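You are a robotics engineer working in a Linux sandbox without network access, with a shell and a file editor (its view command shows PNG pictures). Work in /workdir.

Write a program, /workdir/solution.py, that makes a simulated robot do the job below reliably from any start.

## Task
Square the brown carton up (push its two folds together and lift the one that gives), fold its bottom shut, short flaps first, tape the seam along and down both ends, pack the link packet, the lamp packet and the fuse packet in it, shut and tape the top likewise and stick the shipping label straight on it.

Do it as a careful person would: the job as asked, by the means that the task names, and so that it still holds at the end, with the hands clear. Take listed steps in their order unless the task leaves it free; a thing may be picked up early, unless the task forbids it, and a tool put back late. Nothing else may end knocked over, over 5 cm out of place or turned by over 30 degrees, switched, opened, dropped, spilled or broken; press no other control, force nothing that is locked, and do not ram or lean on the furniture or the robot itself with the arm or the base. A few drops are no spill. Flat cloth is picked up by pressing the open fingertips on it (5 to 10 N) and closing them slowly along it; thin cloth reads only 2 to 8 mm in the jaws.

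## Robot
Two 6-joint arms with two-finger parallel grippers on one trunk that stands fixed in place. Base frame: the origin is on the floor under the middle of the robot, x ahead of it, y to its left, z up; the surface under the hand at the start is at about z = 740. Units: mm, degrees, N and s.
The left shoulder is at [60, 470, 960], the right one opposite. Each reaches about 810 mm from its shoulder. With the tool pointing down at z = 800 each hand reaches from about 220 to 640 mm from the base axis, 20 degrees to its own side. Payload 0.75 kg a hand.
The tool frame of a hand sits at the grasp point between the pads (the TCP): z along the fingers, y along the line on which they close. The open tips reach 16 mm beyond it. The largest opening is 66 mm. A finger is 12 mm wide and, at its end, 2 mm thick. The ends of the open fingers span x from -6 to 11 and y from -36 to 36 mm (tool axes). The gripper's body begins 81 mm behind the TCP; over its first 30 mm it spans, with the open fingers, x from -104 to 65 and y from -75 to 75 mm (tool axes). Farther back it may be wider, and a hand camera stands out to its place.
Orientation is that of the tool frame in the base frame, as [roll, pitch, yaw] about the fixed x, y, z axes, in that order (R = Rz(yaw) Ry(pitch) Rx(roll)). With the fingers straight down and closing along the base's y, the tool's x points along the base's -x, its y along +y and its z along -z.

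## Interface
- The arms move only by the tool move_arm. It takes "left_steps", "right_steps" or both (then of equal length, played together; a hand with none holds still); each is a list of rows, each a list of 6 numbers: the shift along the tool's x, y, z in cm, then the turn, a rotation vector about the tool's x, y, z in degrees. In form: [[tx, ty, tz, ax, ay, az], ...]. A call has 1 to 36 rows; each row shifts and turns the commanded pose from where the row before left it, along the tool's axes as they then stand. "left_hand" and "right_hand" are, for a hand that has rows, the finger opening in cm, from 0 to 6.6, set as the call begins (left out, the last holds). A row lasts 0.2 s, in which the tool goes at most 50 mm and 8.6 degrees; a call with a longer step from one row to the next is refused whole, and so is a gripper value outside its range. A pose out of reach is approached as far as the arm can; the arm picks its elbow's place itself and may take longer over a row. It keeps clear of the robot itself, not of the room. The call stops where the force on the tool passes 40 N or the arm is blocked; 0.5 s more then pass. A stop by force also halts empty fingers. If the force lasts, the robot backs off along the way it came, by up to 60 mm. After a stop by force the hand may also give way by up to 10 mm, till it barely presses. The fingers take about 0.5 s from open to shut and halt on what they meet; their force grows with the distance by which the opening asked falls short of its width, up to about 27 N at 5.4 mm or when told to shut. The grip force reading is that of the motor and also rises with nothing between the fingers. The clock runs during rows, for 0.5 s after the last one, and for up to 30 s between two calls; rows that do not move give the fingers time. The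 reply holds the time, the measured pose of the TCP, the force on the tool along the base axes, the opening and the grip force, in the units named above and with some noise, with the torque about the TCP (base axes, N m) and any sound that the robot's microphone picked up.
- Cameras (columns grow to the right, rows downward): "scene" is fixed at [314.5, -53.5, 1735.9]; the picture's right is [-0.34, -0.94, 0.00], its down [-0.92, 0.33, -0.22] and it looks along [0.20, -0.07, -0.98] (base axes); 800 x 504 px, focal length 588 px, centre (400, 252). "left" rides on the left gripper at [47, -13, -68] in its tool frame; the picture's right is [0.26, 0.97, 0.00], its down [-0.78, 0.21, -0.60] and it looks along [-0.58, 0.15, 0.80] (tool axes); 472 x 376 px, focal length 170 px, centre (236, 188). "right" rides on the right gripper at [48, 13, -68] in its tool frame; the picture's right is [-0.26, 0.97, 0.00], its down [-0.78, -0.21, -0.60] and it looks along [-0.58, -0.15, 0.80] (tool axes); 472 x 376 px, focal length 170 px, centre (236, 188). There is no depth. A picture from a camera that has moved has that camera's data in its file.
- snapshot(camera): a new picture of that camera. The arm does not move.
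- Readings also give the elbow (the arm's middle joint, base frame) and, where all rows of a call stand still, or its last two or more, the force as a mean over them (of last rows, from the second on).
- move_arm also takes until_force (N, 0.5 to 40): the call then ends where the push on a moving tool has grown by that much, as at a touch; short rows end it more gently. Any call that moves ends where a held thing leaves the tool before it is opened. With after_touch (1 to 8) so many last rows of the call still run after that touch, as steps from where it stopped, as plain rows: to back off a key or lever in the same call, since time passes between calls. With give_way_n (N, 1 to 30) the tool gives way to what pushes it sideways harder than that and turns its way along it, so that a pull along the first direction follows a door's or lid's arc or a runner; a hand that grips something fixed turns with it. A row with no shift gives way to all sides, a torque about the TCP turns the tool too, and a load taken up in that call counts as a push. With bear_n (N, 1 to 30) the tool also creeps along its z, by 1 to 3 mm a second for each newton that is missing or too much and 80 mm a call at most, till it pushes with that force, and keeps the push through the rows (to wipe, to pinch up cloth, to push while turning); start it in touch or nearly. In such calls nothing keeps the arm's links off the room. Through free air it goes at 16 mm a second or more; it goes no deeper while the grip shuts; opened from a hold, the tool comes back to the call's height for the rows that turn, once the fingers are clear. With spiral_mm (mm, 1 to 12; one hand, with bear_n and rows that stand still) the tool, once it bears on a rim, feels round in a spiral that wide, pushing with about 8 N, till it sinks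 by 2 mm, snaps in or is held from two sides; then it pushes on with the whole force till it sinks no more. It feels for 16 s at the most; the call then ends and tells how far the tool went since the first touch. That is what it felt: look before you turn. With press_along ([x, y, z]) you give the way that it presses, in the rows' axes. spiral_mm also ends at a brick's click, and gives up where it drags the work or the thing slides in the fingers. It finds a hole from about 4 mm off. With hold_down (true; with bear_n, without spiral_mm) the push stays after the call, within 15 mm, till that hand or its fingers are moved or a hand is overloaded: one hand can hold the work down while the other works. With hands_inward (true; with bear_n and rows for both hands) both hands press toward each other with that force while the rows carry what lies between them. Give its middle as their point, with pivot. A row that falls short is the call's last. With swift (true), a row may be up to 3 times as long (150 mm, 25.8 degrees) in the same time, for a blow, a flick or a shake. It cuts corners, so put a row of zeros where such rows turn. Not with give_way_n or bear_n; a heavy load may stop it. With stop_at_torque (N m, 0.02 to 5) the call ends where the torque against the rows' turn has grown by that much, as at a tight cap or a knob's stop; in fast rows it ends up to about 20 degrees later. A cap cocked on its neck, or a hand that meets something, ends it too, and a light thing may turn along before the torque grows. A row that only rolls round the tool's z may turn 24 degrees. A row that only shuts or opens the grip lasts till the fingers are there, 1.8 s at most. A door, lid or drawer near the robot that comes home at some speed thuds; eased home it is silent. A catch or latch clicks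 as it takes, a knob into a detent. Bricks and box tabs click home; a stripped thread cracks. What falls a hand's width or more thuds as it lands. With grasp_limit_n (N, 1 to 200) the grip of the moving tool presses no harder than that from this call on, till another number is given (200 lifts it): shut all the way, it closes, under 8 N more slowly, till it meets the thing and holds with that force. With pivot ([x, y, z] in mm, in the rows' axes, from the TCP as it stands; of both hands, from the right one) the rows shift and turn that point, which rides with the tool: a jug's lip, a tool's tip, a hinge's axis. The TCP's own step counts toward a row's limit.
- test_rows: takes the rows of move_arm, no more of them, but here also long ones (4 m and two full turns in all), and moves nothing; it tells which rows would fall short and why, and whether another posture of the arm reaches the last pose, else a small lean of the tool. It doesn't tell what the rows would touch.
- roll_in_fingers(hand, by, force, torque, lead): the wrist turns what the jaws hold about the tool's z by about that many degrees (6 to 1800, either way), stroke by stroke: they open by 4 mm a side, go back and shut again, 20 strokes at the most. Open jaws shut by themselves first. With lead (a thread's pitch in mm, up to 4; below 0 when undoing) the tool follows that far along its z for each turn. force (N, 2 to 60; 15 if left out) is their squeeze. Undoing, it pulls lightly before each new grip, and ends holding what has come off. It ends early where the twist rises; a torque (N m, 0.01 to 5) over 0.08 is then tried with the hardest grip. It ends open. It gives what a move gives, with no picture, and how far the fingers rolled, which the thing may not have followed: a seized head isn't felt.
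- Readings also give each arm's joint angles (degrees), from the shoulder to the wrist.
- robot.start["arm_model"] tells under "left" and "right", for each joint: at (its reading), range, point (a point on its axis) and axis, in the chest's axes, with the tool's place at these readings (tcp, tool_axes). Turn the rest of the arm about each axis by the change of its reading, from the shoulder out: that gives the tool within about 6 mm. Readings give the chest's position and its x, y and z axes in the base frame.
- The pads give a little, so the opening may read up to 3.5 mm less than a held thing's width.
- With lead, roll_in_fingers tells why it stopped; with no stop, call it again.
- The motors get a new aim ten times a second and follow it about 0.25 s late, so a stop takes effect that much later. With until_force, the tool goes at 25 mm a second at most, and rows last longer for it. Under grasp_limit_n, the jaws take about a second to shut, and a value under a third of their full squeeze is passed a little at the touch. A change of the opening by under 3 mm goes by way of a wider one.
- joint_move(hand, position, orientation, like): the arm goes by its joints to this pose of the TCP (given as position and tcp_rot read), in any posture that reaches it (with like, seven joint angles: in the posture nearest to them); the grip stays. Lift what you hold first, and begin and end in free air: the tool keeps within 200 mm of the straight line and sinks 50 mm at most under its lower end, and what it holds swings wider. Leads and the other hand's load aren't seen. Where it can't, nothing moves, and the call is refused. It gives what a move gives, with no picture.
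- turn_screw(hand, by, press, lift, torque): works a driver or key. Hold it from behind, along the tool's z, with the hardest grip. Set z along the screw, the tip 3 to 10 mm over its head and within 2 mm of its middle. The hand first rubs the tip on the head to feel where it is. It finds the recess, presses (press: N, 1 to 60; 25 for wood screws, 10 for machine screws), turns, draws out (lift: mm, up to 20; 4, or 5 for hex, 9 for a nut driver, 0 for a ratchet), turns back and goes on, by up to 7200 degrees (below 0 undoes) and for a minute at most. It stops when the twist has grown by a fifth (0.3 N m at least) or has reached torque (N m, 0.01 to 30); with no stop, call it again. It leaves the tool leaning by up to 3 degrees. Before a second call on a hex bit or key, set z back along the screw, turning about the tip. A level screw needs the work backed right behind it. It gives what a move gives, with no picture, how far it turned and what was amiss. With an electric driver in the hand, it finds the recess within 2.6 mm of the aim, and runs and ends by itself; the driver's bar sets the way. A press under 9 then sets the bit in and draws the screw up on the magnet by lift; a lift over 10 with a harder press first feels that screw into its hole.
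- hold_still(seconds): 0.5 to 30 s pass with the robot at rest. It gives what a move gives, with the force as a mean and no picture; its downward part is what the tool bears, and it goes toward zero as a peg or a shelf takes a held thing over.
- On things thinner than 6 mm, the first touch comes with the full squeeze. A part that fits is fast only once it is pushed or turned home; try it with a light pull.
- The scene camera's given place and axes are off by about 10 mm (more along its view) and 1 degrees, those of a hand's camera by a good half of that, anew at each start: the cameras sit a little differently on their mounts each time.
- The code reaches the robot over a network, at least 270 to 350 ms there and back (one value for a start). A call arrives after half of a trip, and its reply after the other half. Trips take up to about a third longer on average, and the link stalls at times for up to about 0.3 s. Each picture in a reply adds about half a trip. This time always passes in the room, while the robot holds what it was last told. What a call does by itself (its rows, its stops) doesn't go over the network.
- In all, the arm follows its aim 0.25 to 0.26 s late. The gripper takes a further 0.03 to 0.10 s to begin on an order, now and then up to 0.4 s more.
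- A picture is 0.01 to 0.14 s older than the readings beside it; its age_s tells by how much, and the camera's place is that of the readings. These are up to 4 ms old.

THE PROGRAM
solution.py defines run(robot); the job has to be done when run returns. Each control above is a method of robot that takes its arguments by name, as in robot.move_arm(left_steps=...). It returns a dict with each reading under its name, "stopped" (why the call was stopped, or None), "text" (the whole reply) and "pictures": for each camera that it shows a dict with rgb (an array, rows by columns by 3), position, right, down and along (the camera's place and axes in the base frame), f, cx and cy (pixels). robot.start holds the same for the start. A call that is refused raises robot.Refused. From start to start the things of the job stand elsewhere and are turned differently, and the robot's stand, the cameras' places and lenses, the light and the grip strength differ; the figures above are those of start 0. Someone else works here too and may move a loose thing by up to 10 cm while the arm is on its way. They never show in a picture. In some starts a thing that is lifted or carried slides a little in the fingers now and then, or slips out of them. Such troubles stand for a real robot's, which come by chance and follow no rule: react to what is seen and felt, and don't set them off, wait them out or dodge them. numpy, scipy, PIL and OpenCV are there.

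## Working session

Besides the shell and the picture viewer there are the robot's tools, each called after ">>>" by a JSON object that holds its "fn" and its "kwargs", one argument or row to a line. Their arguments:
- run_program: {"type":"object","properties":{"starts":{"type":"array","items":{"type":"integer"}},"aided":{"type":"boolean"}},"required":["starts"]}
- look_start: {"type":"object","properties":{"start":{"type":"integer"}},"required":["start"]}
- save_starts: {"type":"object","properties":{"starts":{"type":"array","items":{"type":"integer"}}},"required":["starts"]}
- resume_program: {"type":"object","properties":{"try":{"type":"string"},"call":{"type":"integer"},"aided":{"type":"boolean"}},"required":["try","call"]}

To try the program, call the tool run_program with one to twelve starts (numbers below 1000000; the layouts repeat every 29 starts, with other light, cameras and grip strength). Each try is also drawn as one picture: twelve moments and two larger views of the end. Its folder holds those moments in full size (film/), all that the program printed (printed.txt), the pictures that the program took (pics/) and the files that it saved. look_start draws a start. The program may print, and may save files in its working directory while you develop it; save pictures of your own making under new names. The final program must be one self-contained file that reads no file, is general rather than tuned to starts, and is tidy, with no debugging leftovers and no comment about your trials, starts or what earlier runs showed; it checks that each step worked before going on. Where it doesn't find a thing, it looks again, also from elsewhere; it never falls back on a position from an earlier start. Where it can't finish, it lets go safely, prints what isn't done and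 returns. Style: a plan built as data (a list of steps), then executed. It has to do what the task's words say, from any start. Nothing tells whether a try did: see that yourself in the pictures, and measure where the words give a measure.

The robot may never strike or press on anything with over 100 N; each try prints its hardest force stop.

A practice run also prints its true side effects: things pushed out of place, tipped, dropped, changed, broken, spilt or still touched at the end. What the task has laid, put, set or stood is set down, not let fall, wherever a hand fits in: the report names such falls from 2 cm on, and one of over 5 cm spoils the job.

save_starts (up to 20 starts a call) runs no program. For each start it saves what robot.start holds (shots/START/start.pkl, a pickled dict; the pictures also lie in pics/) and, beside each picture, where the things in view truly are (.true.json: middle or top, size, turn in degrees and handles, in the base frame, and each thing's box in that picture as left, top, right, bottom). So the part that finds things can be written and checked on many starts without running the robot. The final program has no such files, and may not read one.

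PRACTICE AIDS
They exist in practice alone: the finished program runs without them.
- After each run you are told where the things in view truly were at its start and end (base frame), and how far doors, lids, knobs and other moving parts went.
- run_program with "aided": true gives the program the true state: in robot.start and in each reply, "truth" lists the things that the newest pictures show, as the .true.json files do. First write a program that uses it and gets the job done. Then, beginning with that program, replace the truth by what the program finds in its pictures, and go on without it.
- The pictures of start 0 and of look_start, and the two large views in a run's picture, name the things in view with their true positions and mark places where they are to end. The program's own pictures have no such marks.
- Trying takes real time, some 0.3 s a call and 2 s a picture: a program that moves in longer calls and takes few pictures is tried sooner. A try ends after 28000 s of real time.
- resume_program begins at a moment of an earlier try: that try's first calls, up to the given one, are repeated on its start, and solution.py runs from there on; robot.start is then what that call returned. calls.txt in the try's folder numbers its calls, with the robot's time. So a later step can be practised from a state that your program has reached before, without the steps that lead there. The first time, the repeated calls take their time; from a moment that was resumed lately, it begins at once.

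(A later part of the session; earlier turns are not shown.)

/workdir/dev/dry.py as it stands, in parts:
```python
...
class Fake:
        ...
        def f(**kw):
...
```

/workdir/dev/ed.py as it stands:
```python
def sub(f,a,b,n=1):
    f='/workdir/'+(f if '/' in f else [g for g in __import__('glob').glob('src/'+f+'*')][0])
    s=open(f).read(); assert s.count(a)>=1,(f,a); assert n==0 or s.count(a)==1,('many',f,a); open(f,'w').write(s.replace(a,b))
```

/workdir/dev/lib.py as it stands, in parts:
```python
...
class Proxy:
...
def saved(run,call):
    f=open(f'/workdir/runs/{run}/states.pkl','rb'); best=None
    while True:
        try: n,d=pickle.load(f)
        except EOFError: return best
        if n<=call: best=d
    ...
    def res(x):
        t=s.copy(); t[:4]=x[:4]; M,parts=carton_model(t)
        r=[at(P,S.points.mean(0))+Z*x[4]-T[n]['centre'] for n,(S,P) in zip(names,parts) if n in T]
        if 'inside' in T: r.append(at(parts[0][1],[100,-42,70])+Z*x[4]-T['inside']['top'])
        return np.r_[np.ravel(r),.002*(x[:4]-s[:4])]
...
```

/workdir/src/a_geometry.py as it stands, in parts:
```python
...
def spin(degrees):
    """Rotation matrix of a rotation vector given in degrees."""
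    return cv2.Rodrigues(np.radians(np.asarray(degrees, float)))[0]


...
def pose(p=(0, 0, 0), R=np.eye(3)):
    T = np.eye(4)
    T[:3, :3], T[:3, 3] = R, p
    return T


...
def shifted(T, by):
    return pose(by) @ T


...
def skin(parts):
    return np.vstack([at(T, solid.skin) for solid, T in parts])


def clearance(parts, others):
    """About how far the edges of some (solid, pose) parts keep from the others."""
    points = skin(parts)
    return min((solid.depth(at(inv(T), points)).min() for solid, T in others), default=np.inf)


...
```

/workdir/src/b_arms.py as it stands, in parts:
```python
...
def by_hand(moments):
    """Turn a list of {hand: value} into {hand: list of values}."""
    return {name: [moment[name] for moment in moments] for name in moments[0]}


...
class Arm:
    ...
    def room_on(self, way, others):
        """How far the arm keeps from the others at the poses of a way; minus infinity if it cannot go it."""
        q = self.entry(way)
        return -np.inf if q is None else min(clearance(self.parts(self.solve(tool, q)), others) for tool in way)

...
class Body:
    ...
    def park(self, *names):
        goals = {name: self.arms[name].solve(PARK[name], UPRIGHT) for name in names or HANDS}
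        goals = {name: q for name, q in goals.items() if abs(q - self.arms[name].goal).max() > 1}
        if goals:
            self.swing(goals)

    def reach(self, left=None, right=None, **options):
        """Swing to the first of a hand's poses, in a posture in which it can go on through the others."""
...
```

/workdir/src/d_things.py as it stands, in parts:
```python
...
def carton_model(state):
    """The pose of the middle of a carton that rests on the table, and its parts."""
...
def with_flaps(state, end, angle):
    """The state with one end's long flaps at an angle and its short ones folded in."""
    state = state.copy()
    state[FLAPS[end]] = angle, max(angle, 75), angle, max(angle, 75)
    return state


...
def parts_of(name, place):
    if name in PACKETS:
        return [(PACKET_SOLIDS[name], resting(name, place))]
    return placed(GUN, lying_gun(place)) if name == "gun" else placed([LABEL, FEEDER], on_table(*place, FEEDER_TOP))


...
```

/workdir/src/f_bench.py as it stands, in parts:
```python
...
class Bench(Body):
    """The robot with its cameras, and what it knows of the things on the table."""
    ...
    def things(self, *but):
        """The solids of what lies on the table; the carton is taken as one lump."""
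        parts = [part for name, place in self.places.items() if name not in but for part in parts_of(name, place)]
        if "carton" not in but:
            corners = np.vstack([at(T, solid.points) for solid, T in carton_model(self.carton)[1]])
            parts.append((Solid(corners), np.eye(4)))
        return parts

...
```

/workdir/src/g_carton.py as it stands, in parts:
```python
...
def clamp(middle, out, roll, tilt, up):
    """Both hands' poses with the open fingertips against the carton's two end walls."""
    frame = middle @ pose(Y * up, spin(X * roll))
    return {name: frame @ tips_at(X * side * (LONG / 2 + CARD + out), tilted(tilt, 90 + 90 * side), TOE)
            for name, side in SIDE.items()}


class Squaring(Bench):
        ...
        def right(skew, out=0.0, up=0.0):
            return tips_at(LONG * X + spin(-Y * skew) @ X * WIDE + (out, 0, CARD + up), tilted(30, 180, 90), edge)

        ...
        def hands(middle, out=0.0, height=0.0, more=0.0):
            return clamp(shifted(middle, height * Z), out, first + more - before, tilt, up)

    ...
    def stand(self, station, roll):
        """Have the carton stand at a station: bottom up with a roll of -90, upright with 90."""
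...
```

```bash
cd /workdir && cat > tmp/t_rand2.py <<'E'
import sys,io; sys.path.insert(0,'/workdir/dev')
from dry import *
import dry
rng=np.random.default_rng(int(sys.argv[1])); t0=time.time()
_pick=Job.pick_packet
def pick(b,n,h,T,hold):
    b.count=getattr(b,'count',0)+1
    if b.count==b.robot.when:
        for _ in range(300):
            p=b.places[n]+np.r_[(spin(Z*rng.uniform(0,360))@X)[:2]*rng.uniform(40,100),0]; P=parts_of(n,p); S=at(inv(b.table),skin(P))
            O=b.things(n)
            if min(clearance(P,O),clearance(O,P))>20 and S[:,0].min()>5 and S[:,1].max()<-5: b.places[n]=p; b.robot.note=(b.count,n,{m:v.round().tolist() for m,v in b.places.items() if m!='gun'},b.carton[:4].round(),list(b.packed)); b.robot.state=pickle.dumps({k:v for k,v in b.__dict__.items() if k!='robot'}); return False
    return _pick(b,n,h,T,hold)
Job.pick_packet=pick
def go2(r):
    b=r.b=Job(r)
    for i,step in enumerate(PLAN[:8]):
        for tr in range(2):
            try:
                for f,*a in (step.actions if i!=3 else step.actions[:1]): f(b,*a)
                if i==3: b.creased.add(-1); b.carton=with_flaps(b.carton,-1,90)
                break
            except Trouble as e:
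                if tr or 'has moved' not in str(e): return f'FAIL {step.what} {e}'
    return 'ok %d'%b.count
while time.time()-t0<float(sys.argv[2]):
    k=int(rng.integers(29)); r=Fake(k); r.when=int(rng.integers(1,7)); r.note=None
    with contextlib.redirect_stdout(io.StringIO()): res=go2(r)
    print(k,res,r.note if res[0]=='F' else '',flush=True)
    if res[0]=='F' and r.note: open(f'/workdir/tmp/bad2_{k}_{int(time.time())%10000}.pkl','wb').write(r.state)
E
(python tmp/t_rand2.py 1 540 > tmp/r1.txt 2>&1 &) ; cat > tmp/t_177.py <<'E'
import sys; sys.path.insert(0,'/workdir/dev')
from dry import *
r=Fake(3); b=Job.__new__(Job); b.__dict__.update(saved('067_start177',376)); b.robot=r; r.b=b
print(b.carton,b.stations,b.right.base[:3,3],b.right.offset)
try: b.stand('packing',90); print('ok')
except Trouble as e: print(e)
E
python tmp/t_177.py
```

```text
[ 426.9 -159.3  -85.5  -90.    87.1   90.    90.    90.    90.     0.     0.     0.     0. ] {'flat': array([ 400., -160.,  -90.]), 'turning': array([ 440.6, -165. ,  -90. ]), 'taping': array([ 425.6, -162. ,  -90. ]), 'packing': array([405.6,  -5. , -90. ])} [4.5 4.4 1.7] [-1.2 -0.  -0.   1.9  4.1 -2.4]

   right [(449, [65, 95, -77]), (450, [67, 89, -84]), (448, [67, 90, -83]), (433, [68, 85, -96]), (416, [69, 80, -110]), (397, [73, 75, -127]), (379, [77, 71, -146]), (362, [84, 68, -168]), (351, [92, 68, 168]), (355, [92, 68, 167])]
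the right hand cannot reach all that it has to
```

```bash
cd /workdir && cat > tmp/t_177.py <<'E'
import sys; sys.path.insert(0,'/workdir/dev')
from dry import *
r=Fake(3); b=Job.__new__(Job); b.__dict__.update(saved('067_start177',376)); b.robot=r; r.b=b
def tab(b,place,roll,first,tilt,up):
    states = np.linspace(b.carton, np.r_[place, roll, b.carton[SKEW:]], 7)
    middles = [shifted(carton_model(state)[0], 14 * Z) for state in states]
    way=[b.middle] + middles + [shifted(middles[-1], -14 * Z)]
    for dx in (0,12):
      for h in HANDS:
        print(tilt,dx,h,[b.arms[h].room_on([clamp(shifted(m,dx*X),0,first+more-b.carton[ROLL],tilt,up)[h] for m in way],b.things('carton')).__format__('.0f') for more in range(-30,41,5)])
print(list(range(-30,41,5)))
for t in (72,66,60): tab(b,b.stations['turning'],0,-55,t,0)
b.carton[:4]=*b.stations['turning'],0
for t in (72,66): tab(b,b.stations['turning'],90,-65,t,6)
E
python tmp/t_177.py; cat tmp/r1.txt
```

```text
[-30, -25, -20, -15, -10, -5, 0, 5, 10, 15, 20, 25, 30, 35, 40]
72 0 left ['23', '32', '39', '41', '43', '47', '50', '52', '50', '49', '49', '51', '56', '56', '62']
72 0 right ['42', '46', '51', '53', '58', '62', '65', '69', '73', '74', '78', '82', '86', '89', '86']
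72 12 left ['22', '25', '27', '29', '32', '37', '42', '40', '38', '37', '43', '44', '47', '49', '50']
72 12 right ['38', '44', '47', '53', '56', '60', '64', '66', '70', '74', '76', '78', '82', '81', '82']
66 0 left ['23', '31', '41', '44', '48', '45', '43', '41', '42', '42', '50', '50', '55', '57', '59']
66 0 right ['38', '46', '50', '58', '-inf', '68', '74', '77', '82', '87', '91', '93', '95', '99', '98']
66 12 left ['22', '27', '30', '35', '36', '33', '31', '31', '33', '39', '40', '46', '45', '51', '51']
66 12 right ['38', '42', '50', '53', '-inf', '67', '70', '76', '81', '83', '87', '91', '95', '99', '95']
60 0 left ['-inf', '32', '42', '40', '36', '34', '32', '35', '39', '45', '47', '52', '53', '59', '59']
60 0 right ['41', '46', '54', '60', '-inf', '-inf', '80', '86', '90', '96', '102', '105', '106', '110', '112']
60 12 left ['-inf', '-inf', '32', '28', '25', '22', '26', '30', '33', '39', '40', '45', '47', '50', '52']
60 12 right ['36', '46', '51', '59', '-inf', '-inf', '77', '82', '89', '94', '96', '101', '105', '110', '109']
72 0 left ['-inf', '-inf', '-inf', '-inf', '-inf', '-inf', '-inf', '-inf', '-inf', '13', '12', '11', '11', '12', '14']
72 0 right ['15', '18', '20', '19', '19', '26', '30', '35', '37', '44', '48', '50', '52', '56', '61']
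72 12 left ['-inf', '-inf', '-inf', '-inf', '-inf', '-inf', '-inf', '-inf', '-inf', '-inf', '-inf', '3', '0', '7', '9']
72 12 right ['9', '14', '12', '12', '17', '21', '25', '31', '34', '35', '41', '45', '47', '49', '51']
66 0 left ['-inf', '-inf', '-inf', '-inf', '-inf', '-inf', '-inf', '-inf', '-inf', '-inf', '4', '5', '9', '12', '15']
66 0 right ['10', '11', '16', '16', '19', '25', '29', '35', '38', '42', '48', '53', '55', '60', '65']
66 12 left ['-inf', '-inf', '-inf', '-inf', '-inf', '-inf', '-inf', '-inf', '-inf', '-inf', '-inf', '-inf', '4', '7', '9']
66 12 right ['3', '6', '11', '11', '16', '20', '26', '29', '35', '40', '44', '49', '55', '58', '61']
13 ok 7 
```

```bash
cd /workdir && python - <<'E'
import sys; sys.path.insert(0,'dev')
from ed import sub
sub('g','''        def room(more):
            ways = by_hand([hands(shifted(middle, 12 * X), more=more) for middle in way()])
            return min(0, *(self.arms[name].room_on(ways[name], self.things("carton")) for name in HANDS))

        before = self.carton[ROLL]
        first += max((0, 10, 20, -10, 30), key=room)
        self.reach(**by_hand([hands(self.middle, 35, 70)] + [hands(middle) for middle in way()]),
                   left_hand=6.6, right_hand=6.6)
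''','''        def ways(more=0.0):
            return by_hand([hands(self.middle, 35, 70, more)] + [hands(middle, more=more) for middle in way()])

        def room(more):
            return [min(0, *(self.arms[name].room_on(pose(off * X) @ poses, self.things("carton"))
                             for name, poses in ways(more).items())) for off in (0, 12)]

        before = self.carton[ROLL]
        first += max((0, 10, 20, -10, 30, 40, -20), key=room)
        self.reach(**ways(), left_hand=6.6, right_hand=6.6)
''')
E
cat > tmp/t_177.py <<'E'
import sys,io; sys.path.insert(0,'/workdir/dev')
from dry import *
rng=np.random.default_rng(0)
def fresh():
    r=Fake(3); b=Job.__new__(Job); b.__dict__.update(saved('067_start177',376)); b.robot=r; r.b=b; return b
def loc(b,*a,**k):
    if sys._getframe(1).f_code.co_name=='carry' and 'rolls' in k: b.carton[:3]+=rng.normal(0,1,3)*(4,5,2.5)
    return 0.
Bench.locate=loc
for i in range(12):
    b=fresh(); b.carton[:3]+=rng.uniform(-1,1,3)*(12,12,8)*(i>0); c=b.carton[:3].copy()
    try: b.stand('packing',90); b.packed=list(PACKETS); [b.places.pop(n) for n in PACKETS]; b.park(); b.stand('taping',90); print(c,'ok')
    except Trouble as e: print(c,e,b.carton[:4])
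E
python tmp/t_177.py; cat tmp/r1.txt
```

```text
[ 426.9 -159.3  -85.5] ok
[ 422.  -161.1  -93. ] ok
[ 432.2 -158.7  -88.5] ok
[ 416.9 -151.3  -80.9] ok
[ 428.8 -164.1  -82.7] ok
[ 433.  -159.3  -85. ] ok
[ 437.8 -167.7  -77.9] ok
[ 429.6 -170.6  -82. ] ok
[ 420.7 -150.   -89.9] ok
[ 429.1 -150.9  -91.1] ok
[ 437.5 -168.2  -79.6] ok
[ 438.7 -163.7  -90.5] ok
13 ok 7 
23 ok 7 
18 ok 5 
3 ok 9 
14 ok 7 
```

```bash
cd /workdir && python dev/walls.py runs/067_start171 runs/067_start172 runs/067_start173 runs/067_start174 runs/067_start175 runs/067_start176 >/dev/null; cp tmp/m.png tmp/w1.png; timeout 500 python dev/dry.py 20 $(seq 0 14) 2>&1 | grep -o "FAIL.*\| ok .*" | tr '\n' ';'; cat tmp/r1.txt
```

```text
 ok 309 calls 794 s cpu 17; ok 295 calls 753 s cpu 11; ok 285 calls 730 s cpu 11; ok 320 calls 815 s cpu 32; ok 296 calls 767 s cpu 11; ok 325 calls 835 s cpu 25; ok 285 calls 732 s cpu 10; ok 303 calls 778 s cpu 11; ok 296 calls 762 s cpu 15; ok 275 calls 715 s cpu 9; ok 285 calls 734 s cpu 11; ok 302 calls 776 s cpu 14; ok 295 calls 756 s cpu 11; ok 294 calls 756 s cpu 12; ok 295 calls 759 s cpu 11;13 ok 7 
23 ok 7 
18 ok 5 
3 ok 9 
14 ok 7 
26 ok 7 
4 ok 8 
18 ok 5 
0 ok 8 
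13 ok 7 
5 ok 10 
10 ok 6 
1 ok 7 
19 ok 7 
7 ok 7 
18 ok 5 
19 ok 7 
17 ok 7 
26 ok 7 
28 ok 9 
14 ok 7 
5 ok 9 
9 ok 5 
12 ok 7 
6 ok 6 
16 ok 6 
6 ok 6 
26 ok 7 
24 ok 7 
5 ok 9 
```

View /workdir/tmp/w1.png

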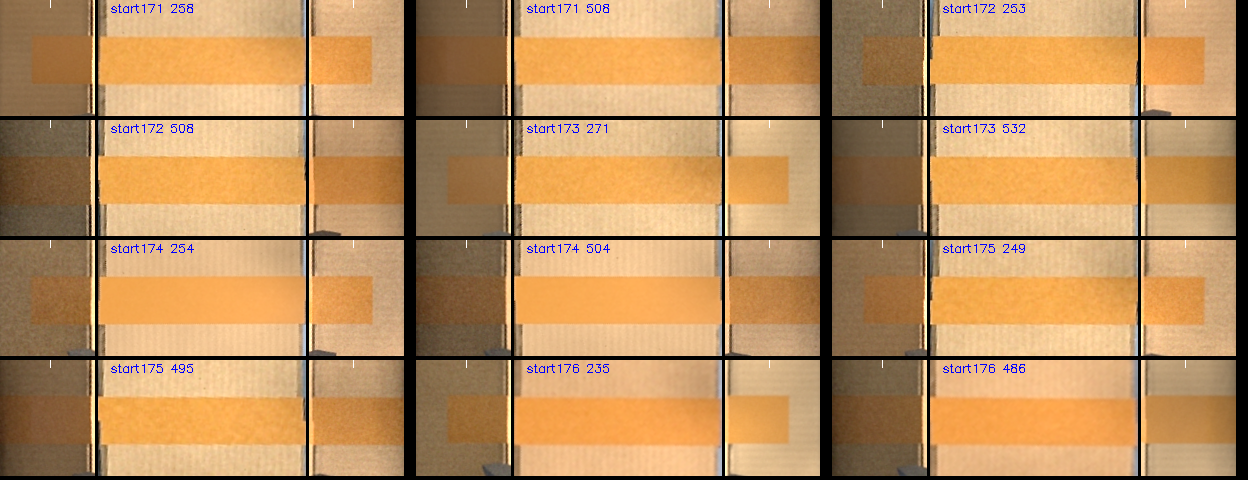

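```bash
cd /workdir; (timeout 500 python dev/dry.py 20 $(seq 15 21) > tmp/d1.txt 2>&1 &); timeout 500 python dev/dry.py 20 $(seq 22 28) 2>&1 | grep -o "FAIL.*\| ok .*" | tr '\n' ';'; sleep 10; grep -o "FAIL.*\| ok .*" tmp/d1.txt| tr '\n' ';'
```

```text
 ok 285 calls 730 s cpu 12; ok 295 calls 755 s cpu 15; ok 295 calls 747 s cpu 14; ok 303 calls 790 s cpu 16; ok 295 calls 753 s cpu 16; ok 285 calls 736 s cpu 14; ok 311 calls 813 s cpu 34; ok 306 calls 794 s cpu 17; ok 295 calls 759 s cpu 13; ok 295 calls 761 s cpu 17; ok 276 calls 714 s cpu 13; ok 304 calls 776 s cpu 14; ok 295 calls 760 s cpu 14; ok 292 calls 753 s cpu 13;
```

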